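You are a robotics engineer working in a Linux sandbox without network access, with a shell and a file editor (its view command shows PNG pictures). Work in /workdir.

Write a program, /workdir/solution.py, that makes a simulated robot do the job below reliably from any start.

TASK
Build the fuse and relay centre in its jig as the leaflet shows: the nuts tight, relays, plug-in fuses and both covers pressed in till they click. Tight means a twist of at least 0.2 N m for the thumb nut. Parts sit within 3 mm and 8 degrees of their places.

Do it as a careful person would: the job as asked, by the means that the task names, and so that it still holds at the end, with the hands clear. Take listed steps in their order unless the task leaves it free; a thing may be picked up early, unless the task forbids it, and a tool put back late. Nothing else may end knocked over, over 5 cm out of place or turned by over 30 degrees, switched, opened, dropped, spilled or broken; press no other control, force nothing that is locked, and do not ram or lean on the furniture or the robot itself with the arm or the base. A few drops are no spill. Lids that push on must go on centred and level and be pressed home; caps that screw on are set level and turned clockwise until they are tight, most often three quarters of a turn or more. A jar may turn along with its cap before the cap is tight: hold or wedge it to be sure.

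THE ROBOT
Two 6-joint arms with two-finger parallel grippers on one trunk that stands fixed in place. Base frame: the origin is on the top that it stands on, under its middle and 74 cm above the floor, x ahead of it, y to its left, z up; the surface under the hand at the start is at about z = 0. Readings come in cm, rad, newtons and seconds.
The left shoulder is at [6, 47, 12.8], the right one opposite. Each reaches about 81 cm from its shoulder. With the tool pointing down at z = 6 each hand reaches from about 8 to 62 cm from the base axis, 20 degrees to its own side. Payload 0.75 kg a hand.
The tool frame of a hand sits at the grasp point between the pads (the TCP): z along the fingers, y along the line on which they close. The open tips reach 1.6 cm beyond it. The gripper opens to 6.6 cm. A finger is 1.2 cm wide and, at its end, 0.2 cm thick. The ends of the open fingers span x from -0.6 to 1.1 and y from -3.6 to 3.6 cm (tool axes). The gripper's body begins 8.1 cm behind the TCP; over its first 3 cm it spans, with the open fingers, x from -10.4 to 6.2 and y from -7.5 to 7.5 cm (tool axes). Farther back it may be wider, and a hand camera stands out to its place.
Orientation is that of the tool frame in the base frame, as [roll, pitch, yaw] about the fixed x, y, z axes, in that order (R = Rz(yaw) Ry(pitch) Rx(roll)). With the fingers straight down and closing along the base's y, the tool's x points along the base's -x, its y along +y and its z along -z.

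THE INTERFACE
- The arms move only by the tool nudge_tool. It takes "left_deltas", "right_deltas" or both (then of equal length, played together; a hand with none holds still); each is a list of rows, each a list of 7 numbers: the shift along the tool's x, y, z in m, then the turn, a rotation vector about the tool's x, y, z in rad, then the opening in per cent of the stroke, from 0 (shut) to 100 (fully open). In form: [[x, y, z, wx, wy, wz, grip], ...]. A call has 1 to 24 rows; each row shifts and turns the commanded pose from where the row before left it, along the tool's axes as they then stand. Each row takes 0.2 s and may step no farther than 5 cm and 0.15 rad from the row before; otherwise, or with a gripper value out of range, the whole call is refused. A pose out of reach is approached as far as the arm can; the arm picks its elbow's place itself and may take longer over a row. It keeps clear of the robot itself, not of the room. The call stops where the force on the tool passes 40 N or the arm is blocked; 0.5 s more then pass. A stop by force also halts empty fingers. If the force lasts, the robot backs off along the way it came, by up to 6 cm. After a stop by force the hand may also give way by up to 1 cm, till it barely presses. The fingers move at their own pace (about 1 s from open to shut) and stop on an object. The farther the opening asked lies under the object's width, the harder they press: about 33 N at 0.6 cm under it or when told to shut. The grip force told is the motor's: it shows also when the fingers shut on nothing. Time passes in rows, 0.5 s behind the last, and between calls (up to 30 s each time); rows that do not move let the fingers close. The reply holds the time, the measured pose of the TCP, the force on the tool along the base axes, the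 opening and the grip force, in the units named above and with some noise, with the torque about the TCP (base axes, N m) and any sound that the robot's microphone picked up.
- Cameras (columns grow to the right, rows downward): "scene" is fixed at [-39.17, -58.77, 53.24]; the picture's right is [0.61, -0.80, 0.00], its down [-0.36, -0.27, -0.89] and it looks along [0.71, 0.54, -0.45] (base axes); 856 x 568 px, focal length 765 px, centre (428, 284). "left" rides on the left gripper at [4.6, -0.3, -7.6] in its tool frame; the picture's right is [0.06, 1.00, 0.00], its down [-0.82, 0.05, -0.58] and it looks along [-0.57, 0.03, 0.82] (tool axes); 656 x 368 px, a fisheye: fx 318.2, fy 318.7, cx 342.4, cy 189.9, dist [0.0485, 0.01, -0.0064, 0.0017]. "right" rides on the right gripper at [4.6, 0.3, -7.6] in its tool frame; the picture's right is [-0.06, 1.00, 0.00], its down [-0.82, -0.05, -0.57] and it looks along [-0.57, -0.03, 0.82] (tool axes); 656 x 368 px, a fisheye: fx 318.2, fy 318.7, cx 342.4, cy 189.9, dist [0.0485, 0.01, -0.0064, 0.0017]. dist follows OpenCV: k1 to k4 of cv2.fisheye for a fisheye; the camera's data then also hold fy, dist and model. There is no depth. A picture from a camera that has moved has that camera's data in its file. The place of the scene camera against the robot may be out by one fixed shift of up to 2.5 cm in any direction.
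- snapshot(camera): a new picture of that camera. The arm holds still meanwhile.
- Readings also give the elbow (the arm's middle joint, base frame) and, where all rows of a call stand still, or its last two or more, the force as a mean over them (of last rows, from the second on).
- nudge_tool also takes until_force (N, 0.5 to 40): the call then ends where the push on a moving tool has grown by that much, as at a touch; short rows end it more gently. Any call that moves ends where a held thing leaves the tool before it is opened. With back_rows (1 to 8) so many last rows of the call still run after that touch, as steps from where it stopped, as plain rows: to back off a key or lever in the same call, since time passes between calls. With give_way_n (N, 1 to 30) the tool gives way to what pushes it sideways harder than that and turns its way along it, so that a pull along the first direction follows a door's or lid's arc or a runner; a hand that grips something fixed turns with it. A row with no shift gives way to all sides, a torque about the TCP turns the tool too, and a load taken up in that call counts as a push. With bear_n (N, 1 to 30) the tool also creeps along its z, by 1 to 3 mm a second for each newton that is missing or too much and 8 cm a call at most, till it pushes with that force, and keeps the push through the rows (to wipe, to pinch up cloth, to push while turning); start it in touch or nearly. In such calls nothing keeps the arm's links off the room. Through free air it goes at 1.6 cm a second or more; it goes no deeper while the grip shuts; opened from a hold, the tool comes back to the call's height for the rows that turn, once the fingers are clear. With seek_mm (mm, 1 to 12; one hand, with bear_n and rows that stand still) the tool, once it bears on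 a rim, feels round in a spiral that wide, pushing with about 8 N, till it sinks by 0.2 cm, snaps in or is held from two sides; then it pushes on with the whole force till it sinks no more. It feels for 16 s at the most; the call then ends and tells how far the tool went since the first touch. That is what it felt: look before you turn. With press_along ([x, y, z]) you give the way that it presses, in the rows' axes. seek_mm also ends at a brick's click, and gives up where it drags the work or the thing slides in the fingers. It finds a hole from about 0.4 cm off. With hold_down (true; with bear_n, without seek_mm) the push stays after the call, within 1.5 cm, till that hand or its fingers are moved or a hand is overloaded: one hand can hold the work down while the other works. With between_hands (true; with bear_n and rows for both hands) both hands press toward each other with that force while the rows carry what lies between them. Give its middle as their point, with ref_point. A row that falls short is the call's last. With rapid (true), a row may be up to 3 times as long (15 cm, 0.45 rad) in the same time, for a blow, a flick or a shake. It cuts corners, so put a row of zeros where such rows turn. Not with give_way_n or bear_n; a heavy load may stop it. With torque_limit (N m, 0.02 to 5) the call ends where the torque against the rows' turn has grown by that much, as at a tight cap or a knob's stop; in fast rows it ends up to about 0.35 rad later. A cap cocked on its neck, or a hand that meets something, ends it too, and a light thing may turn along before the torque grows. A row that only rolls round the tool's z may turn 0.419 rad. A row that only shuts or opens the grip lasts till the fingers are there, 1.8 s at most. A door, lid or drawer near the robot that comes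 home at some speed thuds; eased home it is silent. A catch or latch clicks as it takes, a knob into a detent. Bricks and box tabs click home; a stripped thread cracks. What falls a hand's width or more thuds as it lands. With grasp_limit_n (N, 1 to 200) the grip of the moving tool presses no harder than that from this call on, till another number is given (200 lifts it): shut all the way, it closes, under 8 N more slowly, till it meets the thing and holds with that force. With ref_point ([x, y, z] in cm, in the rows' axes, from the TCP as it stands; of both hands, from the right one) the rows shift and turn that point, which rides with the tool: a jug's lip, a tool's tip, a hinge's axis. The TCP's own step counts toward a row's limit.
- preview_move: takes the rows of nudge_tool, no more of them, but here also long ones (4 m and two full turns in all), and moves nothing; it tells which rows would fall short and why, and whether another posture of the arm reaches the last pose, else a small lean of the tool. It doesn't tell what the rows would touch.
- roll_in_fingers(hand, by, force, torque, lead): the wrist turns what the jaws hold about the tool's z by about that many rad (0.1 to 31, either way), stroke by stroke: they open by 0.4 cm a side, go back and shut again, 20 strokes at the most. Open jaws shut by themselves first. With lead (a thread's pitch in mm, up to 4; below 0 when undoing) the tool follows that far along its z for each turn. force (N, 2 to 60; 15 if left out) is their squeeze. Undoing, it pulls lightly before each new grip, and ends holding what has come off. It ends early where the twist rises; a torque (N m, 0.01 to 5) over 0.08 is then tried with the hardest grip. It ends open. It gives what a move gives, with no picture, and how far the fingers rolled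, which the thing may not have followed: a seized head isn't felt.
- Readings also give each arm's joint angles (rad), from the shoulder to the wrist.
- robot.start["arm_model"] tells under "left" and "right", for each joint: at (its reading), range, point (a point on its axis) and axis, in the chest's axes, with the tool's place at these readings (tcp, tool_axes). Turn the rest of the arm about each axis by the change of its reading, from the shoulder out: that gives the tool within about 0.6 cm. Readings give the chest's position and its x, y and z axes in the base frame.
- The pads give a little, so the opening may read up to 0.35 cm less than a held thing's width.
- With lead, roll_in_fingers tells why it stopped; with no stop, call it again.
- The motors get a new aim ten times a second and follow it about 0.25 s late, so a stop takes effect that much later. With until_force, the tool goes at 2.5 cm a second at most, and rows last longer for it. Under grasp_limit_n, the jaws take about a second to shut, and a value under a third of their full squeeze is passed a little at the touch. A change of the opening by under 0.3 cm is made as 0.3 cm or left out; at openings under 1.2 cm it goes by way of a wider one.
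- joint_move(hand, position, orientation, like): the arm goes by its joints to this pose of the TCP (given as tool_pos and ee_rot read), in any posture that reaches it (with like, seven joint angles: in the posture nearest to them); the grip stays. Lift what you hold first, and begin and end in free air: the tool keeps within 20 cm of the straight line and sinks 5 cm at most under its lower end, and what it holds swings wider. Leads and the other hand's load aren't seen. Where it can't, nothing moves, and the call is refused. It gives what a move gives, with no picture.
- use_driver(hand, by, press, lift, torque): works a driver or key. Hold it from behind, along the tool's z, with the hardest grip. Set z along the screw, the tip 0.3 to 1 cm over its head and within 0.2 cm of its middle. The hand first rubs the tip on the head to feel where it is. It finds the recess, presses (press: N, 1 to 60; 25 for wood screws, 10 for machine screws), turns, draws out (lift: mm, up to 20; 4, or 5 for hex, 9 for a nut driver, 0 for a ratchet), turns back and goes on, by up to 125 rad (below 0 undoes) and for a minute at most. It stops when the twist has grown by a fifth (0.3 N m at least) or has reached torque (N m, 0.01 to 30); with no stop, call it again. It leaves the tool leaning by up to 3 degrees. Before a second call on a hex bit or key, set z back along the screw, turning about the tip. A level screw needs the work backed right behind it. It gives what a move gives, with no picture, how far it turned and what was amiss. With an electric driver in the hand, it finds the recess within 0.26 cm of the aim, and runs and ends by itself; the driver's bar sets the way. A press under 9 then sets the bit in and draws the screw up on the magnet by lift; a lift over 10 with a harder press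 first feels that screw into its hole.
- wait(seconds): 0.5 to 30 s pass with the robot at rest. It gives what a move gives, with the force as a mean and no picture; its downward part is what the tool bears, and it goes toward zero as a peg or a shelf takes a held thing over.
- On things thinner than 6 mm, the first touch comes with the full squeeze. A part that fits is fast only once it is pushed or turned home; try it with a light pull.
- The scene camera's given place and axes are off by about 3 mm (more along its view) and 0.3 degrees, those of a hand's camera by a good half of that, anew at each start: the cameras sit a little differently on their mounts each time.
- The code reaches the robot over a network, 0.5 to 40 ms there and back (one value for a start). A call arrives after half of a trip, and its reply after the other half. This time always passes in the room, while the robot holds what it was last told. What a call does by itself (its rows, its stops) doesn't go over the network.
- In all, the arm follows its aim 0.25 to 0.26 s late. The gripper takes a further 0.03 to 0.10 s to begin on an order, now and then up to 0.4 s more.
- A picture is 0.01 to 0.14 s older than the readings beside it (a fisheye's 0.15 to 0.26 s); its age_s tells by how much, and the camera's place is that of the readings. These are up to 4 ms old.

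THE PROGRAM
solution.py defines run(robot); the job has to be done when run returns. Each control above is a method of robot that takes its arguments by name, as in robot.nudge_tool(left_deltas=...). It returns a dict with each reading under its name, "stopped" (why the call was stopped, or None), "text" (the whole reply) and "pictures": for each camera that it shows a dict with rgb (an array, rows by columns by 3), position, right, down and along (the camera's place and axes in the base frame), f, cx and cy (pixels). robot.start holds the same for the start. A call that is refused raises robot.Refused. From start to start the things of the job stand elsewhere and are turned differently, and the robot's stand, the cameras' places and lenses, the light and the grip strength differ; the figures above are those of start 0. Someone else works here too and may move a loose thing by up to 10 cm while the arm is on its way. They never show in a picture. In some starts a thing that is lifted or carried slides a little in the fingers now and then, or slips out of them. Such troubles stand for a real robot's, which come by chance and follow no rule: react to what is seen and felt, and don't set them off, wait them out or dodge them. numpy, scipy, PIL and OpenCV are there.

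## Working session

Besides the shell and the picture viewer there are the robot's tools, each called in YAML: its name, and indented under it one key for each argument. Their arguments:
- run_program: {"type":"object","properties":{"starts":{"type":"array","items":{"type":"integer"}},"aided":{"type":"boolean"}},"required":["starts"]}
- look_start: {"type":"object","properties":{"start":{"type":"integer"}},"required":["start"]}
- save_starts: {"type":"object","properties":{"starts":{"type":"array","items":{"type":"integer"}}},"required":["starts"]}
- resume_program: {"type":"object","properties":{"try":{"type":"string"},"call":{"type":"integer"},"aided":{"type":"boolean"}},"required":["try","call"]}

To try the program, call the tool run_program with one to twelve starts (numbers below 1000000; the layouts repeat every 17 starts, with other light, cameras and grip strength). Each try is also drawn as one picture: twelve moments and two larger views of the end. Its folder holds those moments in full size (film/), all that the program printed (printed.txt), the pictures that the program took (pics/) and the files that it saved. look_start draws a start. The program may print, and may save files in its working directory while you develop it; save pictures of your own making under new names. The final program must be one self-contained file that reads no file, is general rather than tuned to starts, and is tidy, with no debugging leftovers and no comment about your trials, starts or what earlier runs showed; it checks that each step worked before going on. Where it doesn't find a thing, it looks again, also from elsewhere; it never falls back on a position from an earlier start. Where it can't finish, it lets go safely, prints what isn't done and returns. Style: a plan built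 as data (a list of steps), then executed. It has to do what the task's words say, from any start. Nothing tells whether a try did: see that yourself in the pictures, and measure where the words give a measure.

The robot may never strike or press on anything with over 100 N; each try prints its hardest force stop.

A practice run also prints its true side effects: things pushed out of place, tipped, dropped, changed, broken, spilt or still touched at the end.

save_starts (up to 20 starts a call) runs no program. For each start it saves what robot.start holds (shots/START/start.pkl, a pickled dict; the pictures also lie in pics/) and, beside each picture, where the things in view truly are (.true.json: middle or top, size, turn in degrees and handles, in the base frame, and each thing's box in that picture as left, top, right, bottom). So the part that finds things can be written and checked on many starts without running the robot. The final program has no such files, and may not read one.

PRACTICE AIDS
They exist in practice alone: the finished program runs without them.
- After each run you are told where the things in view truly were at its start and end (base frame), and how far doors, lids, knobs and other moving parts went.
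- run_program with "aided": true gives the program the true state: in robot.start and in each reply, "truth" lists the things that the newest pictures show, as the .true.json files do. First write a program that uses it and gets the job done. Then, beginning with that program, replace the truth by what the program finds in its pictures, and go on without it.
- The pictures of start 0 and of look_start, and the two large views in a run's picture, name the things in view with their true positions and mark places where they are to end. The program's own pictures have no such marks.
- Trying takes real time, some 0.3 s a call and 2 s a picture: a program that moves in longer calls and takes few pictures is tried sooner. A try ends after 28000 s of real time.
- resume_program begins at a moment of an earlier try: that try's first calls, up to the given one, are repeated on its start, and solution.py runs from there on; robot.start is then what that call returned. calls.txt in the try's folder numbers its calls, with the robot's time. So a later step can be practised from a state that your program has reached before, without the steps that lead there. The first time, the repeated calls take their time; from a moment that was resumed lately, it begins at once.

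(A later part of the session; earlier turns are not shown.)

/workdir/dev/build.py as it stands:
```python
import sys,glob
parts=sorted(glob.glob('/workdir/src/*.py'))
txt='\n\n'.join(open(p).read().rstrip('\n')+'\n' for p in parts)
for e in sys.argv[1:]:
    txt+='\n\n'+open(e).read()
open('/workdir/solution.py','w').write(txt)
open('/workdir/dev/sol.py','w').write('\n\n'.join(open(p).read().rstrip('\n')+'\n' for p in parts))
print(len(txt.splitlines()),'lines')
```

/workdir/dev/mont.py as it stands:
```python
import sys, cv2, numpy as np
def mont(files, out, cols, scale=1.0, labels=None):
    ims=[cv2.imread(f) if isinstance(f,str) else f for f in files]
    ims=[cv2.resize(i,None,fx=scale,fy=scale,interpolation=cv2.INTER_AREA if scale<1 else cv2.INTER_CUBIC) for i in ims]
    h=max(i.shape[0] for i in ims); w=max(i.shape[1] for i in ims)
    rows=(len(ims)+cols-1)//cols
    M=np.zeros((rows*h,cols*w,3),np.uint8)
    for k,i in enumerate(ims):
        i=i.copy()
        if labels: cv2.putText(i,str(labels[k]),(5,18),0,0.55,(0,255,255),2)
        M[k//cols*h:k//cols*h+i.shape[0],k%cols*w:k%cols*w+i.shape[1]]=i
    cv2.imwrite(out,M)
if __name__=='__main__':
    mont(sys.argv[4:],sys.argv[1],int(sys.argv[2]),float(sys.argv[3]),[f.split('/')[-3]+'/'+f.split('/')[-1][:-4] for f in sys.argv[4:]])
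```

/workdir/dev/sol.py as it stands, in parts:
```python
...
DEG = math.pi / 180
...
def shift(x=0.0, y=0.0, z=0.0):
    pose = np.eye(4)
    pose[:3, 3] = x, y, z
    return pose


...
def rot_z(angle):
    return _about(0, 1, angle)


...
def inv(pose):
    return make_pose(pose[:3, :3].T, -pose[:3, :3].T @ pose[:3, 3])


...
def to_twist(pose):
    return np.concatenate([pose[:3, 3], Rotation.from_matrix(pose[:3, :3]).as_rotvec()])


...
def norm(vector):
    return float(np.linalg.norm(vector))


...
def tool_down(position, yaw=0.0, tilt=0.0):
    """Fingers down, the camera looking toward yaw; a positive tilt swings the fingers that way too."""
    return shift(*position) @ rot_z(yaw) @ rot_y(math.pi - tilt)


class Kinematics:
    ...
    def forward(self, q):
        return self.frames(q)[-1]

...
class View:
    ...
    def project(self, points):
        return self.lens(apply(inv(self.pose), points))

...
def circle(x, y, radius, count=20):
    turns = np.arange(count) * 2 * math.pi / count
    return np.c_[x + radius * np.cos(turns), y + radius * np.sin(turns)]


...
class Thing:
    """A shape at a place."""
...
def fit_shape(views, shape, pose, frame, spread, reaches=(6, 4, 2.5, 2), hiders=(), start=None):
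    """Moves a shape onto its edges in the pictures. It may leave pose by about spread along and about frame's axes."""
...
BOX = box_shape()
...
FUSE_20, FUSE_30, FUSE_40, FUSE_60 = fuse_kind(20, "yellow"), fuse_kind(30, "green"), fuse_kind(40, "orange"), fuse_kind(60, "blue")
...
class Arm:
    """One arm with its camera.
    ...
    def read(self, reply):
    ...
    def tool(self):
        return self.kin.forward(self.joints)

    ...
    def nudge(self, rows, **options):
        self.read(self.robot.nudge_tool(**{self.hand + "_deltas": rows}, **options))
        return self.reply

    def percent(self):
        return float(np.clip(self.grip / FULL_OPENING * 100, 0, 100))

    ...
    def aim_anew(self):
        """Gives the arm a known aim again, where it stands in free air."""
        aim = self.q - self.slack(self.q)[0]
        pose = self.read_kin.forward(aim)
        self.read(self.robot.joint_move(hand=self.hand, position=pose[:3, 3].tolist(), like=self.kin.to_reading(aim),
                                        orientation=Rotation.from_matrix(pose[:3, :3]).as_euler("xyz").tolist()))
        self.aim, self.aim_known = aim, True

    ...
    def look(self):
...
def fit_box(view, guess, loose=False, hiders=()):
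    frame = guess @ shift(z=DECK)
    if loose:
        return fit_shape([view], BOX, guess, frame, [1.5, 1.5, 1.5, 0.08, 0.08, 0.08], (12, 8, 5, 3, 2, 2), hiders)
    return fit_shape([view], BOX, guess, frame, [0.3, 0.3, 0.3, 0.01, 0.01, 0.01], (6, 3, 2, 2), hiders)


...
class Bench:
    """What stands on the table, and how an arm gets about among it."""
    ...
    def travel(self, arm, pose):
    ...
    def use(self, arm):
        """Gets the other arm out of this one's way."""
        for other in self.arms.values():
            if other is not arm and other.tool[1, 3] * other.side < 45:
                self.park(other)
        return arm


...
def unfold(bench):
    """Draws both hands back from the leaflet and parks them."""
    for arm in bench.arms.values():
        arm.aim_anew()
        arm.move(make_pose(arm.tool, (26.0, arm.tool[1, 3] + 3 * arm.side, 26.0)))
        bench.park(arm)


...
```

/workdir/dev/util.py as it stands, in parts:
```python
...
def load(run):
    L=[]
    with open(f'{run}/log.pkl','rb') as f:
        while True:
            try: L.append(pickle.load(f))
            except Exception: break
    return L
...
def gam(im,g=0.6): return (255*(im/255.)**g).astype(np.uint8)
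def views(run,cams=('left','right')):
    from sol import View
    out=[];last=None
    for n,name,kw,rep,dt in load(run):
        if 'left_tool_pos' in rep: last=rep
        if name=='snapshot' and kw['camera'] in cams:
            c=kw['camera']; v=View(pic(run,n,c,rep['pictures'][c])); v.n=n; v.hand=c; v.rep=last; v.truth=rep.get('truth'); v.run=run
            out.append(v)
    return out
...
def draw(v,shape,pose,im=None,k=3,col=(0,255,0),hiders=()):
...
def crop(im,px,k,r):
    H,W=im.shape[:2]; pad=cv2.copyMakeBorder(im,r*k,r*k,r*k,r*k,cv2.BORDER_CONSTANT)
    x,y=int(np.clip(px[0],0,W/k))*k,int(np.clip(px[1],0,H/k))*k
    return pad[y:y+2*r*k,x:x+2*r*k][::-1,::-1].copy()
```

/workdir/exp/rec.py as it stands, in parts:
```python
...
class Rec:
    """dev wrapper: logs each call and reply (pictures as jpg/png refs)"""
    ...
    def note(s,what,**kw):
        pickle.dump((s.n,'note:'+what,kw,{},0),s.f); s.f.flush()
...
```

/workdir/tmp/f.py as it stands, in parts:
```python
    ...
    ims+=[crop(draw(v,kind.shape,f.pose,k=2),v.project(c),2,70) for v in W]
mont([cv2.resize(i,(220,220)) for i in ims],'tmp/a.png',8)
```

```bash
cd /workdir; cat $(ls -d runs/* | tail -1)/printed.txt | cut -c1-260
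```

```text
box [31.216  3.133] 0.20053274158866616
CKPT 51 calibrated
  inspect 40 A fuse [0.65, 0.3, 0.29, 0.27, 0.27, 0.25, 0.21] [  5.78 -20.93   0.52] z axis [ 0.48  0.88 -0.01]
  plan False right tilts 1 0 0.22500000000000003 4.5
   last look 0.73 (was 0.65) seen 79 [-0.    0.01 -0.01]
   at grip [0.   0.11 0.08 0.   0.   0.  ] [-0.7  1.7  3.6]
   shut 2.79 2.9 [ 0.1   0.1   0.09  0.   -0.    0.  ]
   put down [ 0.11 -0.31 -0.05 -0.01 -0.   -0.  ] [ 0.   0.8 13. ]
  inspect 40 A fuse [0.66, 0.51, 0.31, 0.29, 0.25, 0.23, 0.2] [ 36.62 -44.11   0.4 ] z axis [ 0.86 -0.5  -0.01]
  plan True right tilts 46 45 0.75 4.5
   last look 0.80 (was 0.66) seen 61 [-0.04  0.    0.03]
   at grip [ 0.07 -0.05 -0.04 -0.   -0.    0.  ] [-0.3 -0.2  2.6]
   shut 2.79 2.9 [ 0.03 -0.08  0.03 -0.    0.    0.  ]
CKPT 88 hover
   in hand 0.78 seen 34 [-0.007  0.002  0.033  0.     0.027 -0.   ]
   box 0.72 seen 233 [ 0.   -0.07 -0.01] [-0.008 -0.001 -0.001]
    down 91 miss [-0.071  0.038 -1.551 -0.004 -0.001  0.   ] F [-4.1 -4.7  1.3] w 2.79 
    settled 94 miss [-0.021  0.034 -1.364  0.007  0.001 -0.003] F [-5.5 -4.3  0.4] w 2.79 
    down 95 miss [-0.262 -0.248 -1.193 -0.015  0.014  0.008] F [ 0.9 -1.  10.3] w 2.79 
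    settled 100 miss [-0.212 -0.1   -1.113 -0.026 -0.004 -0.009] F [-1.5 -7.8 19.9] w 2.81 
   in hand 0.78 seen 35 [ 0.032 -0.022  0.023  0.     0.02  -0.002]
   box 0.70 seen 236 [-0.04 -0.05  0.  ] [-0.005 -0.001 -0.001]
[-0.018  0.002  0.033]
CKPT 102 entry
    in 0.0 103 miss [-0.196 -0.517 -1.061 -0.022  0.008  0.   ] F [-7.3 -8.2 25.1] w 2.81 
    in -0.3 104 miss [-0.206 -0.579 -1.034 -0.026  0.017 -0.003] F [-1.4 -2.7 28.3] w 2.81 
    in -0.6 105 miss [-0.205 -0.612 -1.028 -0.031  0.016  0.001] F [-3.7 -4.2 29.3] w 2.81 
    in -0.9 106 miss [-0.211 -0.664 -1.03  -0.033  0.018  0.   ] F [-6.5 -4.9 31.2] w 2.81 
    in -1.2 107 miss [-0.201 -0.778 -0.984 -0.036  0.025 -0.008] F [-5.9 -5.5 31.9] w 2.81 
   in hand 0.55 seen 35 [ 0.029 -0.029  0.048  0.001 -0.01  -0.004]
   box 0.70 seen 242 [-0.02 -0.03  0.03] [-0.004 -0.001 -0.001]
    bear 8 110 miss [-0.115 -0.372 -0.882  0.002 -0.006  0.004] F [ 0.   4.2 10.3] w 2.82 
    bear 15 111 miss [ 0.096 -0.042  0.454  0.005 -0.012 -0.006] F [-1.5 -5.9 18.6] w 2.79 
    bear 22 112 miss [ 0.051 -0.113  0.502 -0.009 -0.003 -0.006] F [-3.4 -5.6 26.1] w 2.79 
    bear 30 113 miss [ 0.018 -0.206  0.55  -0.02   0.001 -0.008] F [-0.1  1.1  1.3] w 2.79 stops so far: 1, the hardest at 41 N | stopped in row 7 (right hand): the force on the tool passed its limit at 41 N (the readings are from after the stop); the commande
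   in hand 0.77 seen 42 [-0.004 -0.004 -0.197 -0.001 -0.081  0.002]
   box 0.71 seen 229 [0.05 0.   0.03] [-0.005 -0.007 -0.004]
    open 116 miss [ 0.027 -0.223  0.532 -0.019  0.    -0.004] F [-1.3 -0.7 -0.5] w 3.49 stops so far: 1, the hardest at 41 N
```

```bash
cd /workdir; export OMP_NUM_THREADS=1 OPENBLAS_NUM_THREADS=1; python3 - <<'E'
import sys; sys.path.insert(0,'dev')
from util import *
L=load('runs/010_start0')
keys=set()
for n,name,kw,rep,dt in L: keys|=set(rep)
print(keys)
for n,name,kw,rep,dt in L:
    if n in (111,112): print(rep['text'][:700].replace('\n',' ; ')); print([l for l in rep['text'].splitlines()[-4:]])
print([t for t in L[-1][3].get('truth',[])][:6])
ims=[]
for n,name,kw,rep,dt in L:
    if name=='snapshot' and n>=83: print(n); ims.append(gam(cv2.imread('runs/010_start0/'+rep['pictures']['right']['file'])[::-1,::-1],0.6))
cv2.imwrite('tmp/a.png',np.vstack([np.hstack(ims[i:i+2]) for i in range(0,len(ims)-1,2)]))
E
```

```text
{'right_tool_pos', 'chest position', 'left_tool_pos', 'left_ee_rot', 'left_ft_force', 'right_mean force', 'right_grip_width', 'right_joint angles', 'time', "right joints allow a turn about the tool's z of", 'text', 'left_ft_torque', 'left_mean force', 'pictures', 'chest axes', 'taken', 'right_gripper_force', 'stops so far', 'truth', 'arm_model', 'stopped in row 7 (right hand)', 'left_joint angles', 'right_ft_torque', 'left_elbow', 'right_ft_force', 'left_grip_width', 'left_gripper_force', 'right_elbow', "left joints allow a turn about the tool's z of", 'stopped', 'right_ee_rot'}
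time: 159.7 ; left_tool_pos: [23.7, 52.24, 24.07] ; left_ee_rot: [3.138, -0.003, 3.142] ; left_ft_force: [0.6, 1.0, 0.5] ; left_mean force: [0.0, 0.21, 0.17] ; left_ft_torque: [0.0, 0.01, 0.02] ; left_grip_width: 6.6 ; left_gripper_force: 0.1 ; left_joint angles: [-0.283, -0.578, 0.0, 2.053, -0.003, 1.67, -0.284] ; left_elbow: [-4.9, 43.8, 41.2] ; right_tool_pos: [32.8, -7.95, 5.09] ; right_ee_rot: [3.14, -0.698, 1.632] ; right_ft_force: [-1.5, -5.9, 18.6] ; right_mean force: [-0.45, -1.9, 12.88] ; right_ft_torque: [0.09, 0.24, 0.34] ; right_grip_width: 2.79 ; right_gripper_force: 29.8 ; right_joint angles: [0.761, 0.314, 0.0, 1.948, 0.984, 0.63, 1.52] ; right_elbow: [16.81, -36.7, 39.48] ; right joints allow a turn about the to
['right_elbow: [16.81, -36.7, 39.48]', "right joints allow a turn about the tool's z of: [1.396, -4.538]", 'chest position: [-0.0, 0.01, 12.79]', 'chest axes: [[1.0, 0.0, 0.0002], [0.0, 1.0, 0.0], [-0.0002, 0.0, 1.0]]']
time: 161.8 ; left_tool_pos: [23.7, 52.24, 24.07] ; left_ee_rot: [3.138, -0.003, 3.142] ; left_ft_force: [0.6, 0.6, 0.4] ; left_mean force: [0.0, 0.02, 0.22] ; left_ft_torque: [0.01, -0.01, -0.04] ; left_grip_width: 6.6 ; left_gripper_force: 0.2 ; left_joint angles: [-0.283, -0.578, 0.0, 2.053, -0.003, 1.67, -0.284] ; left_elbow: [-4.9, 43.8, 41.2] ; right_tool_pos: [32.81, -7.89, 5.03] ; right_ee_rot: [3.129, -0.712, 1.64] ; right_ft_force: [-3.4, -5.6, 26.1] ; right_mean force: [-4.1, -7.84, 24.41] ; right_ft_torque: [0.24, 0.13, 0.42] ; right_grip_width: 2.79 ; right_gripper_force: 30.0 ; right_joint angles: [0.759, 0.314, 0.0, 1.957, 1.021, 0.623, 1.478] ; right_elbow: [16.9, -36.7, 39.52] ; right joints allow a turn about t
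['right_elbow: [16.9, -36.7, 39.52]', "right joints allow a turn about the tool's z of: [1.571, -4.538]", 'chest position: [-0.0, 0.01, 12.79]', 'chest axes: [[1.0, 0.0, 0.0003], [0.0, 1.0, -0.0001], [-0.0003, 0.0001, 1.0]]']
[{'name': 'copper busbar', 'centre': [37.4, 42.6, 2.0], 'size': [2.0, 7.2, 1.4], 'yaw': -53.0, 'tilt': 17, 'foot_top_z': [0.5, 3.5]}, {'name': 'strip fuse', 'centre': [18.1, 18.9, 0.7], 'size': [6.9, 1.8, 1.4], 'yaw': -57.0, 'tilt': 0, 'foot_top_z': [0.0, 1.4]}, {'name': 'strip fuse', 'centre': [43.0, 19.3, 0.7], 'size': [6.9, 1.8, 1.4], 'yaw': 100.0, 'tilt': 0, 'foot_top_z': [0.0, 1.4]}, {'name': 'power relay', 'centre': [40.2, -13.2, 1.5], 'size': [2.6, 2.8, 3.6], 'yaw': 21.0, 'tilt': 62, 'foot_top_z': [-0.5, 3.5]}, {'name': 'power relay', 'centre': [17.6, -14.7, 1.3], 'size': [2.6, 2.8, 3.6], 'yaw': -61.0, 'tilt': 90, 'foot_top_z': [0.0, 2.6]}, {'name': 'micro relay', 'centre': [20.9, -5.7, 0.8], 'size': [1.5, 2.2, 3.5], 'yaw': -111.0, 'tilt': 90, 'foot_top_z': [0.0, 1.5]}]
90
102
109
115
119
```

View /workdir/tmp/a.png

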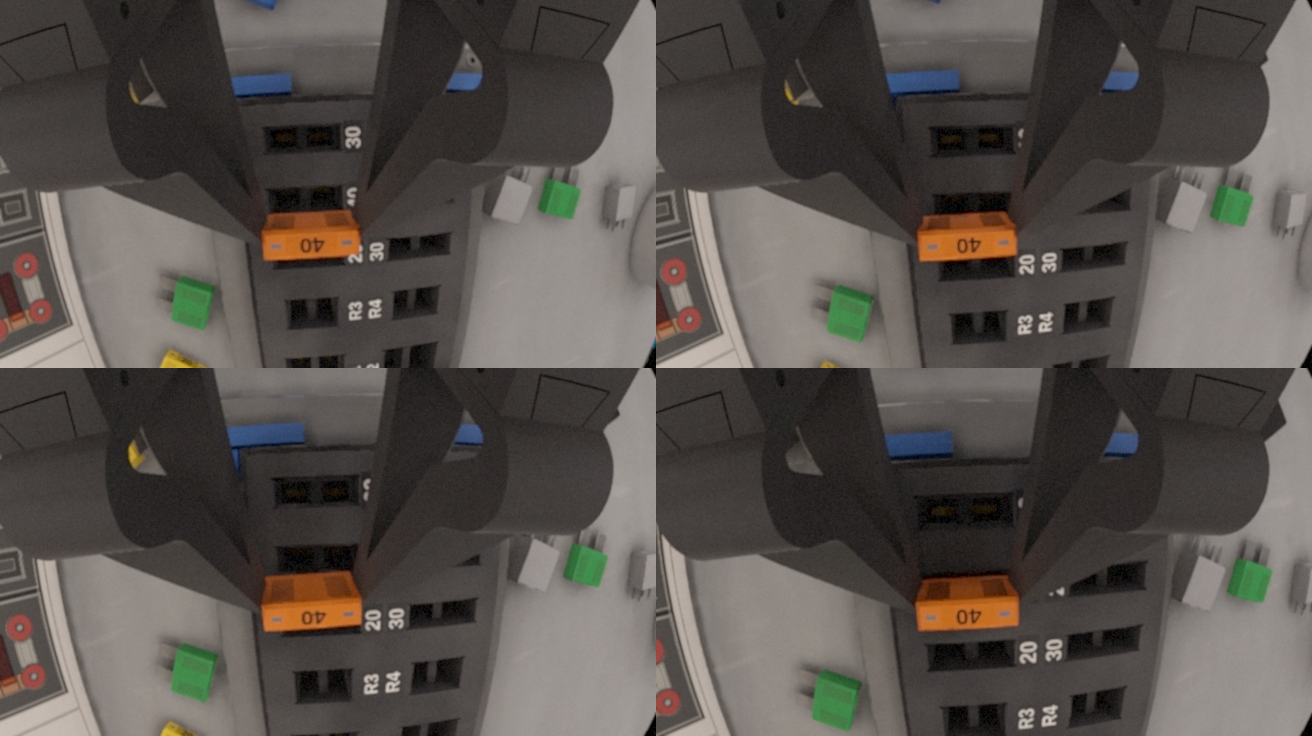

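```bash
cd /workdir; export OMP_NUM_THREADS=1 OPENBLAS_NUM_THREADS=1; python3 - <<'E'
import sys; sys.path.insert(0,'dev')
from util import *
L=load('runs/010_start0')
for n,name,kw,rep,dt in L:
    if n>=108 and 'truth' in rep: print(n,[t for t in rep['truth'] if t['name'].startswith('plug') and abs(t['centre'][0]-33.3)<1])
ims=[]
for n,name,kw,rep,dt in L:
    if name=='snapshot' and n in(90,115,119):
        im=cv2.imread('runs/010_start0/'+rep['pictures']['right']['file'])[::-1,::-1].astype(np.float32)
        im=cv2.GaussianBlur(im,(0,0),0.7)[100:368,220:500]
        ims.append(cv2.resize(np.clip(im*3.2,0,255).astype(np.uint8),None,fx=2.3,fy=2.3,interpolation=cv2.INTER_CUBIC))
cv2.imwrite('tmp/a.png',np.hstack(ims))
E
```

```text
108 [{'name': 'plug-in fuse', 'centre': [33.5, -6.0, 5.2], 'size': [0.9, 2.9, 3.4], 'yaw': -90.0, 'tilt': 10, 'foot_top_z': [3.4, 7.0]}]
109 [{'name': 'plug-in fuse', 'centre': [33.5, -6.0, 5.2], 'size': [0.9, 2.9, 3.4], 'yaw': -90.0, 'tilt': 10, 'foot_top_z': [3.4, 7.0]}]
110 [{'name': 'plug-in fuse', 'centre': [33.5, -6.3, 5.3], 'size': [0.9, 2.9, 3.4], 'yaw': -92.0, 'tilt': 6, 'foot_top_z': [3.5, 7.0]}]
111 [{'name': 'plug-in fuse', 'centre': [33.2, -6.6, 4.0], 'size': [0.9, 2.9, 3.4], 'yaw': -90.0, 'tilt': 5, 'foot_top_z': [2.2, 5.7]}]
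112 [{'name': 'plug-in fuse', 'centre': [33.3, -6.5, 3.9], 'size': [0.9, 2.9, 3.4], 'yaw': -90.0, 'tilt': 5, 'foot_top_z': [2.2, 5.7]}]
113 [{'name': 'plug-in fuse', 'centre': [33.3, -6.5, 3.9], 'size': [0.9, 2.9, 3.4], 'yaw': -90.0, 'tilt': 5, 'foot_top_z': [2.2, 5.7]}]
114 [{'name': 'plug-in fuse', 'centre': [33.3, -6.5, 3.9], 'size': [0.9, 2.9, 3.4], 'yaw': -90.0, 'tilt': 5, 'foot_top_z': [2.2, 5.7]}]
115 [{'name': 'plug-in fuse', 'centre': [33.3, -6.5, 3.9], 'size': [0.9, 2.9, 3.4], 'yaw': -90.0, 'tilt': 5, 'foot_top_z': [2.2, 5.7]}]
116 [{'name': 'plug-in fuse', 'centre': [33.3, -6.7, 3.9], 'size': [0.9, 2.9, 3.4], 'yaw': -90.0, 'tilt': 0, 'foot_top_z': [2.2, 5.7]}]
117 [{'name': 'plug-in fuse', 'centre': [33.3, -6.7, 3.9], 'size': [0.9, 2.9, 3.4], 'yaw': -90.0, 'tilt': 0, 'foot_top_z': [2.2, 5.7]}]
118 [{'name': 'plug-in fuse', 'centre': [33.3, -6.7, 3.9], 'size': [0.9, 2.9, 3.4], 'yaw': -90.0, 'tilt': 0, 'foot_top_z': [2.2, 5.7]}]
119 [{'name': 'plug-in fuse', 'centre': [33.3, -6.7, 3.9], 'size': [0.9, 2.9, 3.4], 'yaw': -90.0, 'tilt': 0, 'foot_top_z': [2.2, 5.7]}]
```

View /workdir/tmp/a.png

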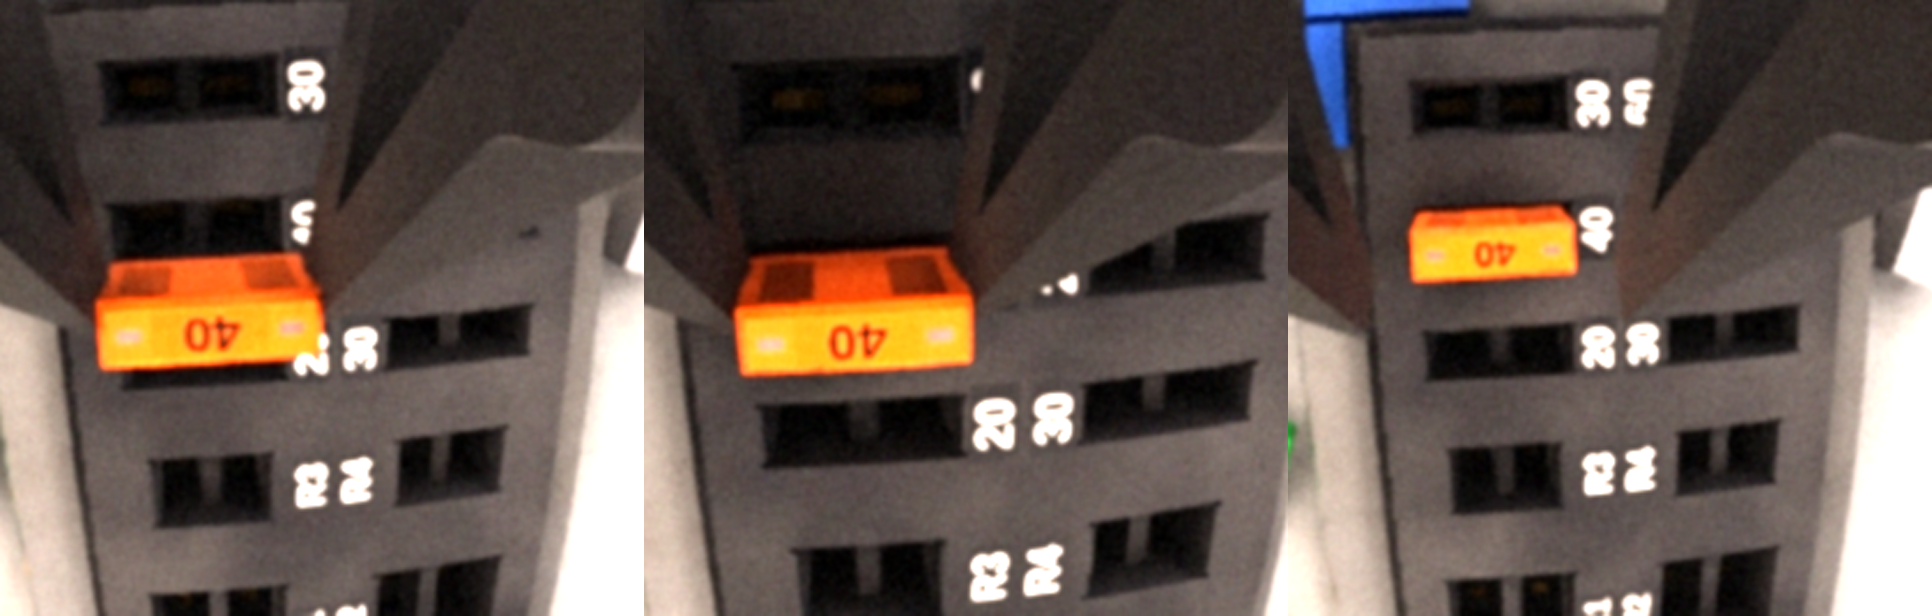

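```bash
cd /workdir; export OMP_NUM_THREADS=1 OPENBLAS_NUM_THREADS=1; cat > dev/state.py <<'E'
from replay import *
import sol
KINDS={k.name:k for k in vars(sol).values() if isinstance(k,Kind)}
def from_ck(run,n):
    st=pickle.load(open(f'{run}/ck/{n}.pkl','rb'))
    class R: start=st['start']
    A={h:Arm(R,h) for h in('left','right')}
    for h,a in A.items(): a.offsets,a.mount,a.finger_mount,a.kin.shoulder,a.aim,a.bias,a.aim_known,a.grip,i,a.in_hand=st['arms'][h]
    return A,st
E
python3 - <<'E'
import sys; sys.path.insert(0,'dev')
from state import *
run='runs/010_start0'; A,st=from_ck(run,88); a=A['right']; print(a.in_hand)
for n,name,kw,rep,dt in load(run):
    if n>=82 and 'right_tool_pos' in rep and n<114:
        a.read(rep); P=a.tool@a.in_hand
        t=[t for t in rep['truth'] if t['name'].startswith('plug') and norm(np.array(t['centre'])-P[:3,3])<3][:1]
        print(n,name,len(kw.get('right_deltas',[])),(P[:3,3]-[.516,.133,0]).round(2),(P[:3,2]/DEG).round(1)[:2],[(x['centre'],x['tilt'],x['yaw']) for x in t],a.force,(a.q*1000).round(0))
E
```

```text
[[ 0.707 -0.     0.707 -0.206]
 [-0.    -1.     0.    -0.   ]
 [ 0.707 -0.    -0.707  1.93 ]
 [ 0.     0.     0.     1.   ]]
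82 nudge_tool 1 [ 35.92 -44.01   3.68] [ 49.4 -29. ] [] [-6.9  0.3  0.4] [ -102.   490.  1694.   264.  1707. -2823.]
83 nudge_tool 1 [ 35.56 -44.07   1.4 ] [ 49.3 -29.1] [([35.5, -43.9, 0.5], 90, 150.0)] [ 2.1 -0.1  2.9] [  -95.   510.  1735.   246.  1625. -2821.]
84 nudge_tool 1 [ 35.51 -43.9    0.51] [ 49.3 -29.2] [([35.5, -43.9, 0.5], 90, 150.0)] [-0.3 -0.2  2.6] [  -94.   527.  1743.   252.  1602. -2827.]
85 nudge_tool 1 [ 35.55 -43.88   0.44] [ 49.3 -29.2] [([35.5, -43.9, 0.5], 90, -174.0)] [ 3.4 -1.   5.7] [  -93.   529.  1743.   252.  1599. -2827.]
86 nudge_tool 3 [ 35.52 -44.02   3.38] [ 49.4 -29.1] [([35.4, -44.0, 3.5], 90, 78.0)] [-0.9  0.3 -4.5] [  -93.   470.  1725.   247.  1673. -2805.]
87 nudge_tool 24 [ 38.55 -17.13   9.97] [-37.6 -27.8] [([38.4, -16.9, 9.9], 53, -27.0)] [ 7.9  3.5 -1.1] [ 453.  186. 1875.  753. 1011.  -21.]
88 nudge_tool 15 [33.09 -6.63  6.53] [ 0.2 -0.1] [([33.1, -6.3, 6.5], 2, -90.0)] [ 0.3 -0.5  1.7] [ 751.  252. 1965. 1033.  651. 1497.]
89 wait 0 [33.09 -6.65  6.38] [ 0.3 -0.1] [([33.0, -6.4, 6.3], 2, -90.0)] [ 0.4 -0.2  2. ] [ 751.  255. 1965. 1035.  651. 1494.]
91 nudge_tool 1 [33.4  -6.82  5.72] [-0.   1.7] [([33.4, -6.5, 5.6], 0, -90.0)] [-4.1 -4.7  1.3] [ 753.  270. 1950.  982.  646. 1534.]
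92 nudge_tool 1 [33.19 -6.6   5.74] [0.1 1.7] [([33.1, -6.3, 5.7], 0, -90.0)] [-5.2 -4.9 -0.5] [ 758.  272. 1946.  980.  650. 1537.]
93 nudge_tool 1 [33.32 -6.71  5.63] [-0.3  2.1] [([33.3, -6.4, 5.6], 0, -90.0)] [-3.6 -4.5  1. ] [ 758.  272. 1946.  971.  644. 1539.]
94 nudge_tool 1 [33.35 -6.81  5.53] [-0.1  2.4] [([33.3, -6.5, 5.5], 1, -90.0)] [-5.5 -4.3  0.4] [ 757.  273. 1946.  961.  644. 1552.]
95 nudge_tool 1 [33.59 -6.53  5.36] [-0.8  1.1] [([33.6, -6.3, 5.3], 1, -91.0)] [ 0.9 -1.  10.3] [ 758.  279. 1957. 1021.  619. 1493.]
96 nudge_tool 1 [33.57 -6.67  5.32] [-0.4  1.3] [([33.6, -6.3, 5.3], 3, -91.0)] [ 1.2  2.2 13.4] [ 754.  279. 1957. 1017.  626. 1500.]
97 nudge_tool 1 [33.55 -6.76  5.29] [-0.8  1.2] [([33.6, -6.4, 5.3], 5, -90.0)] [ 0.2 -0.9 14.9] [ 751.  280. 1958. 1018.  633. 1481.]
98 nudge_tool 1 [33.56 -6.76  5.29] [-0.5  1.1] [([33.6, -6.4, 5.3], 5, -90.0)] [-0.1 -3.9 16.8] [ 749.  281. 1957. 1021.  636. 1482.]
99 nudge_tool 1 [33.57 -6.77  5.31] [-0.1  1. ] [([33.6, -6.4, 5.3], 5, -90.0)] [-2.2 -6.5 18.3] [ 746.  283. 1956. 1025.  642. 1483.]
100 nudge_tool 1 [33.55 -6.69  5.28] [0.2 0.5] [([33.6, -6.4, 5.3], 4, -90.0)] [-1.5 -7.8 19.9] [ 742.  288. 1954. 1042.  653. 1462.]
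101 wait 0 [33.55 -6.67  5.28] [0.2 0.4] [([33.6, -6.3, 5.3], 4, -90.0)] [-1.9 -7.  21.4] [ 742.  288. 1955. 1047.  651. 1459.]
103 nudge_tool 1 [33.51 -6.3   5.24] [-0.5  1.8] [([33.5, -6.1, 5.3], 5, -90.0)] [-7.3 -8.2 25.1] [ 763.  288. 1941.  993.  627. 1523.]
104 nudge_tool 1 [33.51 -6.24  5.21] [-1.   1.5] [([33.5, -6.1, 5.2], 6, -90.0)] [-1.4 -2.7 28.3] [ 765.  288. 1945. 1005.  620. 1504.]
105 nudge_tool 1 [33.51 -6.2   5.2 ] [-0.9  1.3] [([33.5, -6.1, 5.2], 7, -90.0)] [-3.7 -4.2 29.3] [ 765.  288. 1948. 1018.  617. 1496.]
106 nudge_tool 1 [33.52 -6.15  5.21] [-1.   1.1] [([33.5, -6.0, 5.2], 8, -90.0)] [-6.5 -4.9 31.2] [ 766.  288. 1949. 1023.  615. 1490.]
107 nudge_tool 1 [33.5  -6.04  5.16] [-1.5  0.9] [([33.5, -6.0, 5.2], 10, -90.0)] [-5.9 -5.5 31.9] [ 767.  291. 1948. 1032.  613. 1471.]
108 wait 0 [33.51 -6.01  5.15] [-1.4  0.7] [([33.5, -6.0, 5.2], 10, -90.0)] [-4.6 -4.5 33.9] [ 766.  292. 1950. 1041.  612. 1464.]
110 nudge_tool 8 [33.43 -6.43  5.06] [0.4 3.1] [([33.5, -6.3, 5.3], 6, -92.0)] [ 0.   4.2 10.3] [ 766.  291. 1929.  942.  638. 1584.]
111 nudge_tool 8 [33.22 -6.76  3.72] [0.6 3.3] [([33.2, -6.6, 4.0], 5, -90.0)] [-1.5 -5.9 18.6] [ 761.  313. 1948.  984.  630. 1522.]
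112 nudge_tool 8 [33.27 -6.69  3.68] [0.2 2.5] [([33.3, -6.5, 3.9], 5, -90.0)] [-3.4 -5.6 26.1] [ 759.  314. 1958. 1020.  621. 1480.]
113 nudge_tool 8 [33.3  -6.61  3.63] [-0.1  1.9] [([33.3, -6.5, 3.9], 5, -90.0)] [-0.1  1.1  1.3] [ 758.  316. 1963. 1051.  617. 1446.]
```

```bash
cd /workdir; export OMP_NUM_THREADS=1 OPENBLAS_NUM_THREADS=1; cat >> dev/state.py <<'E'
def view_at(run,A,n0,L=None):
    for n,name,kw,rep,dt in L or load(run):
        if 'left_tool_pos' in rep:
            for a in A.values(): a.read(rep)
        if n==n0 and name=='snapshot':
            h=kw['camera']; a=A[h]
            class Rb:
                def wait(s,seconds): return a.reply
                def snapshot(s,camera): return {'pictures':{h:pic(run,n,h,rep['pictures'][h])}}
            a.robot=Rb(); v=a.look(); v.truth=rep.get('truth'); v.n=n; return v
E
python3 - <<'E'
import sys; sys.path.insert(0,'dev')
from state import *
run='runs/010_start0'; A,st=from_ck(run,88); a=A['right']; ims=[]
for n in (90,102,109,115,119):
    v=view_at(run,A,n); P=v.tool@a.in_hand if n<119 else st['box']@shift(2.6,-9.68,3.9)@rot_z(90*DEG)
    fb=fit_box(v,st['box'],hiders=[Thing(FUSE_40.shape,P).bodies])
    f=fit_shape([v],FUSE_40.shape,P,P,(.3,.3,.3,.1,.1,.1),(14,10,6,4,3,2))
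    R=inv(fb.pose)@f.pose
    t=[t for t in v.truth if t['name'].startswith('plug') and norm(np.array(t['centre'])-P[:3,3])<3][0]
    print(n,round(f.score,2),R[:3,3],(R[:3,2]/DEG).round(1),np.array(t['centre'])-[30.7,3,0],t['tilt'], 'cam',(inv(fb.pose)@v.pose)[:3,3])
    im=draw(v,BOX,fb.pose,k=3); im=draw(v,FUSE_40.shape,f.pose,im,3,(255,255,0)); ims.append(crop(im,v.project(P[:3,3]),3,100))
cv2.imwrite('tmp/a.png',np.hstack([ims[0],ims[3],ims[4]]))
print(a.mount,a.finger_mount,a.read_mount)
E
```

```text
90 0.85 [ 2.67  -9.507  6.802] [-0.6 -3.5 57.2] [ 2.3 -9.4  6.3] 2 cam [  2.765 -12.982  16.849]
102 0.83 [ 3.035 -9.358  5.316] [-0.3 -2.1 57.3] [ 2.9 -9.3  5.3] 4 cam [  3.268 -12.912  15.762]
109 0.77 [ 2.959 -9.039  5.587] [-2.7  6.6 56.9] [ 2.8 -9.   5.2] 10 cam [  2.925 -12.162  15.638]
115 0.82 [ 2.677 -9.544  3.952] [ 1.1  4.3 57.1] [ 2.6 -9.5  3.9] 5 cam [  2.942 -12.602  14.161]
119 0.85 [ 2.69  -9.73   4.016] [ 0.1  0.5 57.3] [ 2.6 -9.7  3.9] 0 cam [  2.989 -12.66   18.407]
[[-0.061 -0.816 -0.575  4.631]
 [ 0.998 -0.05  -0.034  0.109]
 [-0.001 -0.576  0.818 -7.799]
 [ 0.     0.     0.     1.   ]] [[-0.061 -0.816 -0.575  4.782]
 [ 0.998 -0.05  -0.034  0.158]
 [-0.001 -0.576  0.818 -7.74 ]
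 [ 0.     0.     0.     1.   ]] [[-0.058 -0.817 -0.574  4.464]
 [ 0.998 -0.047 -0.034  0.205]
 [ 0.001 -0.575  0.818 -7.792]
 [ 0.     0.     0.     1.   ]]
```

View /workdir/tmp/a.png

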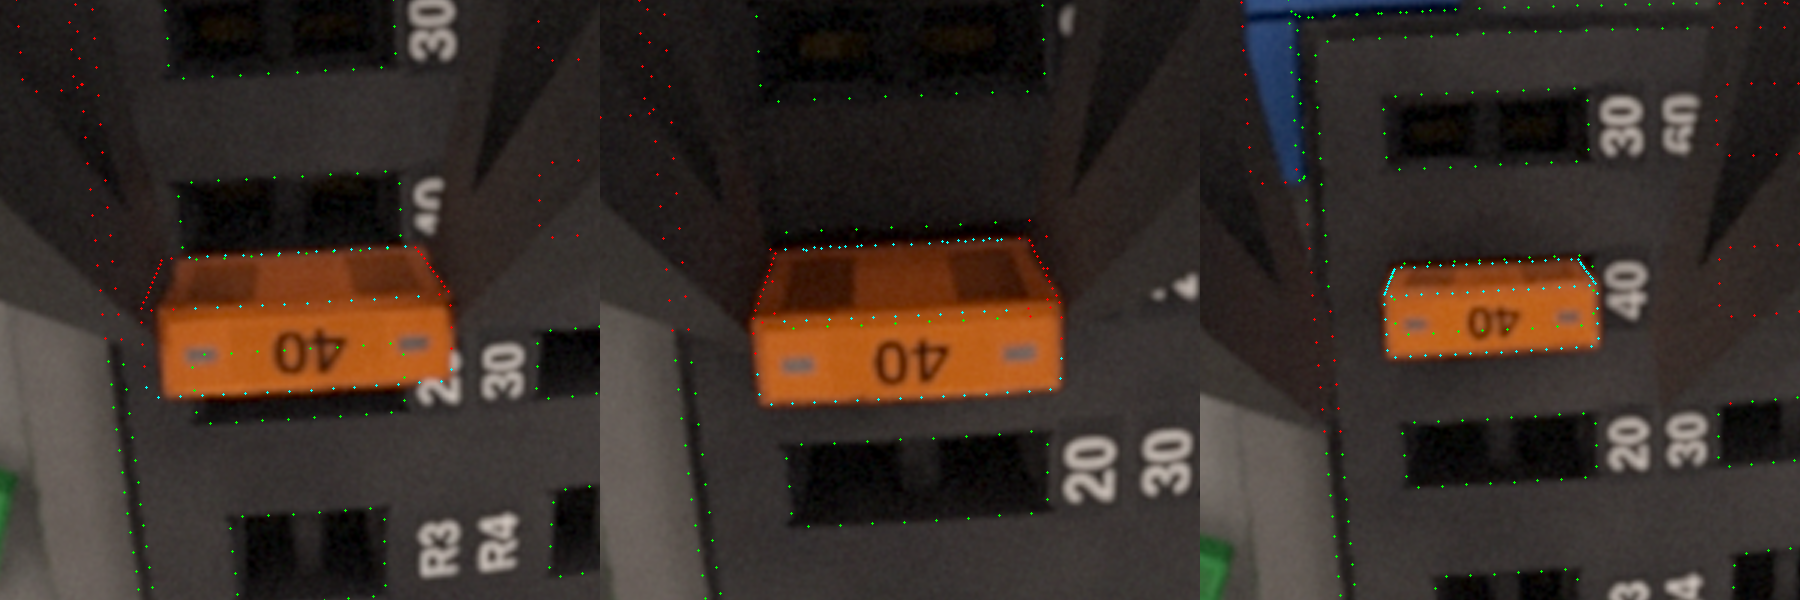

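```bash
cd /workdir; cat > exp/sysid.py <<'E'
def raw(arm,dq,rows=1,still=0):
    aims=np.linspace(arm.aim,arm.aim+dq,rows+1); P=[arm.kin.forward(a) for a in aims]
    R=[[*(s[:3]/100).tolist(),*s[3:].tolist(),arm.percent()] for s in [to_twist(inv(a)@c) for a,c in zip(P,P[1:])]]+[[0.]*6+[arm.percent()]]*still
    arm.nudge(R); arm.aim=aims[-1]; lg(arm,'raw')
def lg(arm,tag): arm.robot.note('id',hand=arm.hand,tag=tag,aim=arm.aim.copy(),q=arm.q.copy(),t=arm.reply['time'],F=arm.force)
def run(robot):
    robot=Rec(robot,False); b=Bench(robot); unfold(b)
    for h,T in (('right',tool_down([32,-9,13],-90*DEG,-45*DEG)),('left',tool_down([31,9,14],0,0))):
        arm=b.use(b.arms[h]); b.travel(arm,T); arm.aim_anew(); lg(arm,'start')
        d=np.array([1.5,5,3,2.5,3,2])/1000
        for s,n in ((1,8),(-1,14),(1,14)):
            for _ in range(n): raw(arm,s*d)
        for s in (1,-1,-1):
            raw(arm,s*d*(4 if s>0 else 12))
            for w in (.5,.5,1,2,4): arm.read(robot.wait(seconds=w)); lg(arm,'wait')
        for _ in range(8): raw(arm,-d*0.3)
E
export OMP_NUM_THREADS=1 OPENBLAS_NUM_THREADS=1; python3 dev/build.py exp/rec.py exp/sysid.py
```

```text
1464 lines
```

run_program:
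  starts: [0,4]
  aided: true

```text
start 0: the program ran to its end; ended at 156 s after 135 calls; force stops 0; side effects: none; picture: runs/011_start0/film.png
truly, at the start (base frame, cm): copper busbar middle [37.4, 42.6, 2.0], turned -53.0 degrees; strip fuse middle [18.1, 18.9, 0.7], turned -57.0 degrees; strip fuse middle [43.0, 19.3, 0.7], turned 100.0 degrees; power relay middle [40.2, -13.2, 1.5], turned 21.0 degrees; power relay middle [17.6, -14.7, 1.3], turned -61.0 degrees; micro relay middle [20.9, -5.7, 0.8], turned -111.0 degrees; micro relay middle [9.3, -3.5, 0.8], turned 91.0 degrees; plug-in fuse middle [44.0, -12.0, 0.5], turned 33.0 degrees; plug-in fuse middle [42.6, 6.3, 0.5], turned 58.0 degrees; plug-in fuse middle [40.8, 0.0, 0.5], turned -20.0 degrees; plug-in fuse middle [15.9, -5.3, 0.5], turned -105.0 degrees; plug-in fuse middle [4.8, -21.7, 0.5], turned -119.0 degrees; plug-in fuse middle [35.1, -18.1, 0.5], turned -27.0 degrees; thumb nut middle [41.4, 31.9, 1.9], turned 162.0 degrees; thumb nut middle [33.9, 48.7, 1.1], turned -123.0 degrees; thumb nut middle [9.7, 25.7, 1.1], turned -129.0 degrees
truly, at the end (base frame, cm): copper busbar middle [37.4, 42.6, 2.0], turned -53.0 degrees; strip fuse middle [18.1, 18.9, 0.7], turned -57.0 degrees; strip fuse middle [43.0, 19.3, 0.7], turned 100.0 degrees; power relay middle [40.2, -13.2, 1.5], turned 21.0 degrees; power relay middle [17.6, -14.7, 1.3], turned -61.0 degrees; micro relay middle [20.9, -5.7, 0.8], turned -111.0 degrees; micro relay middle [9.3, -3.5, 0.8], turned 91.0 degrees; plug-in fuse middle [44.0, -12.0, 0.5], turned 33.0 degrees; plug-in fuse middle [42.6, 6.3, 0.5], turned 58.0 degrees; plug-in fuse middle [40.8, 0.0, 0.5], turned -20.0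 degrees; plug-in fuse middle [15.9, -5.3, 0.5], turned -105.0 degrees; plug-in fuse middle [4.8, -21.7, 0.5], turned -119.0 degrees; plug-in fuse middle [35.1, -18.1, 0.5], turned -27.0 degrees; thumb nut middle [41.4, 31.9, 1.9], turned 162.0 degrees; thumb nut middle [33.9, 48.7, 1.1], turned -123.0 degrees; thumb nut middle [9.7, 25.7, 1.1], turned -129.0 degrees

start 4: the program ran to its end; ended at 157 s after 135 calls; force stops 0; side effects: none; picture: runs/011_start4/film.png
truly, at the start (base frame, cm): copper busbar middle [20.2, 40.6, 0.7], turned -109.0 degrees; strip fuse middle [45.9, 33.9, 0.7], turned -149.0 degrees; strip fuse middle [13.7, 31.0, 0.7], turned 172.0 degrees; power relay middle [40.8, -16.8, 1.3], turned -68.0 degrees; power relay middle [20.1, -17.8, 1.3], turned 66.0 degrees; micro relay middle [19.4, -22.2, 0.8], turned 168.0 degrees; micro relay middle [14.5, 0.5, 0.8], turned 50.0 degrees; plug-in fuse middle [26.9, -54.7, 0.5], turned -27.0 degrees; plug-in fuse middle [8.6, -16.1, 0.5], turned -175.0 degrees; plug-in fuse middle [20.6, -9.8, 0.5], turned -125.0 degrees; plug-in fuse middle [15.9, -27.3, 0.5], turned -106.0 degrees; plug-in fuse middle [14.5, -36.4, 0.5], turned -83.0 degrees; plug-in fuse middle [27.7, -27.8, 0.5], turned -151.0 degrees; thumb nut middle [55.5, 18.2, 1.1], turned -11.0 degrees; thumb nut middle [21.8, 29.3, 1.9], turned -166.0 degrees; thumb nut middle [15.9, 8.4, 1.1], turned 163.0 degrees
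truly, at the end (base frame, cm): copper busbar middle [20.2, 40.6, 0.7], turned -109.0 degrees; strip fuse middle [45.9, 33.9, 0.7], turned -149.0 degrees; strip fuse middle [13.7, 31.0, 0.7], turned 172.0 degrees; power relay middle [40.8, -16.8, 1.3], turned -68.0 degrees; power relay middle [20.1, -17.8, 1.3], turned 66.0 degrees; micro relay middle [19.4, -22.2, 0.8], turned 168.0 degrees; micro relay middle [14.5, 0.5, 0.8], turned 50.0 degrees; plug-in fuse middle [26.9, -54.7, 0.5], turned -27.0 degrees; plug-in fuse middle [8.6, -16.1, 0.5], turned -175.0 degrees; plug-in fuse middle [20.6, -9.8, 0.5], turned -125.0 degrees; plug-in fuse middle [15.9, -27.3, 0.5], turned -106.0 degrees; plug-in fuse middle [14.5, -36.4, 0.5], turned -83.0 degrees; plug-in fuse middle [27.7, -27.8, 0.5], turned -151.0 degrees; thumb nut middle [55.5, 18.2, 1.1], turned -11.0 degrees; thumb nut middle [21.8, 29.3, 1.9], turned -166.0 degrees; thumb nut middle [15.9, 8.4, 1.1], turned 163.0 degrees
```

```bash
cd /workdir; export OMP_NUM_THREADS=1 OPENBLAS_NUM_THREADS=1; python3 - <<'E'
import sys,glob; sys.path.insert(0,'dev')
from util import *
try:
    import matplotlib; matplotlib.use('Agg'); import matplotlib.pyplot as plt
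except Exception as e: print(e); plt=None
runs=sorted(glob.glob('runs/011*'))
im=np.full((4*300,6*300,3),255,np.uint8); r=0
for run in runs:
  for h in ('right','left'):
    D=[kw for n,name,kw,rep,dt in load(run) if name=='note:id' and kw['hand']==h]
    aim=np.array([d['aim'] for d in D]); q=np.array([d['q'] for d in D]); e=(q-aim)*1000
    for j in range(6):
        c=(e[:,j].max()+e[:,j].min())/2; sc=120/max(1,np.ptp(e[:,j])/2)
        pts=np.c_[j*300+10+np.arange(len(e))*280/len(e),r*300+150-(e[:,j]-c)*sc].astype(np.int32)
        cv2.polylines(im,[pts],False,(200,0,0),1)
        for p,d in zip(pts,D): cv2.circle(im,tuple(int(x) for x in p),2,(0,0,255) if d['tag']=='wait' else (0,0,0),-1)
        cv2.putText(im,f'{h} q{j} {e[:,j].min():.1f}..{e[:,j].max():.1f}',(j*300+10,r*300+15),0,.5,(0,0,0),1)
    r+=1
    if r==1:
        for d,x in list(zip(D,e))[34:]: print(d['tag'],d['t'],x.round(1))
cv2.imwrite('tmp/a.png',im)
E
```

```text
No module named 'matplotlib'
raw 39.9 [ -3.3   3.4   2.3   4.4  -5.2 -10.5]
raw 40.6 [ -1.6   1.1   1.2   2.4  -7.9 -10.8]
raw 41.4 [ -0.2   0.4   3.6   5.2 -10.2 -10.4]
raw 42.1 [-3.2 -0.4 -1.9 -2.3 -3.9 -3.9]
wait 43.1 [-4.2  0.5 -0.4  0.5 -2.  -6.5]
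wait 44.1 [-4.2  1.6 -1.4 -1.8  0.2 -4.7]
wait 45.6 [-3.3  1.8  0.1 -0.1 -1.7 -4.8]
wait 48.2 [-2.6  2.5  1.5 -0.8 -1.1 -4.6]
wait 52.7 [-3.5  2.8  2.6 -1.8  1.1 -4.2]
raw 53.4 [ 5.  30.1 17.1 -5.8  7.2 13.9]
wait 54.4 [ 4.5 27.4 17.9 -2.7  2.1  9.3]
wait 55.5 [ 4.3 27.5 15.4 -5.   3.3 11.4]
wait 57.0 [ 5.1 25.7 15.7 -4.1 -0.6 11.9]
wait 59.5 [ 4.3 25.  13.4 -5.7  0.5 11.3]
wait 64.0 [ 3.9 22.6 11.8 -4.  -1.6 11.1]
raw 64.7 [ 1.3 25.8 29.6  4.6  6.9 -0.2]
wait 65.8 [ 1.5 22.8 29.   4.   2.2 -6.5]
wait 66.8 [ 1.5 21.  29.6  5.8  0.9 -6.9]
wait 68.3 [ 1.5 21.5 25.9  2.8  1.2 -4.3]
wait 70.8 [ 0.9 20.  25.6  4.6  0.8 -7. ]
wait 75.3 [-0.1 17.8 23.7  4.4  1.8 -7.8]
raw 76.0 [ 0.4 18.6 25.   1.5  1.  -4.5]
raw 76.8 [ 1.6 20.6 22.4 -3.8  3.   1.8]
raw 77.5 [ 0.8 22.6 13.9 -9.5  4.7  2.2]
raw 78.2 [ 1.2 22.7 15.5 -1.2  0.4  0.3]
raw 79.0 [ 1.1 24.2 15.9  0.4  1.3  1. ]
raw 79.7 [ 2.5 25.5 15.6 -0.8  1.8  0.3]
raw 80.4 [ 3.1 26.4 14.1 -7.6  0.8  5.7]
raw 81.2 [  1.9  28.3   9.4 -17.    4.   16.3]
```

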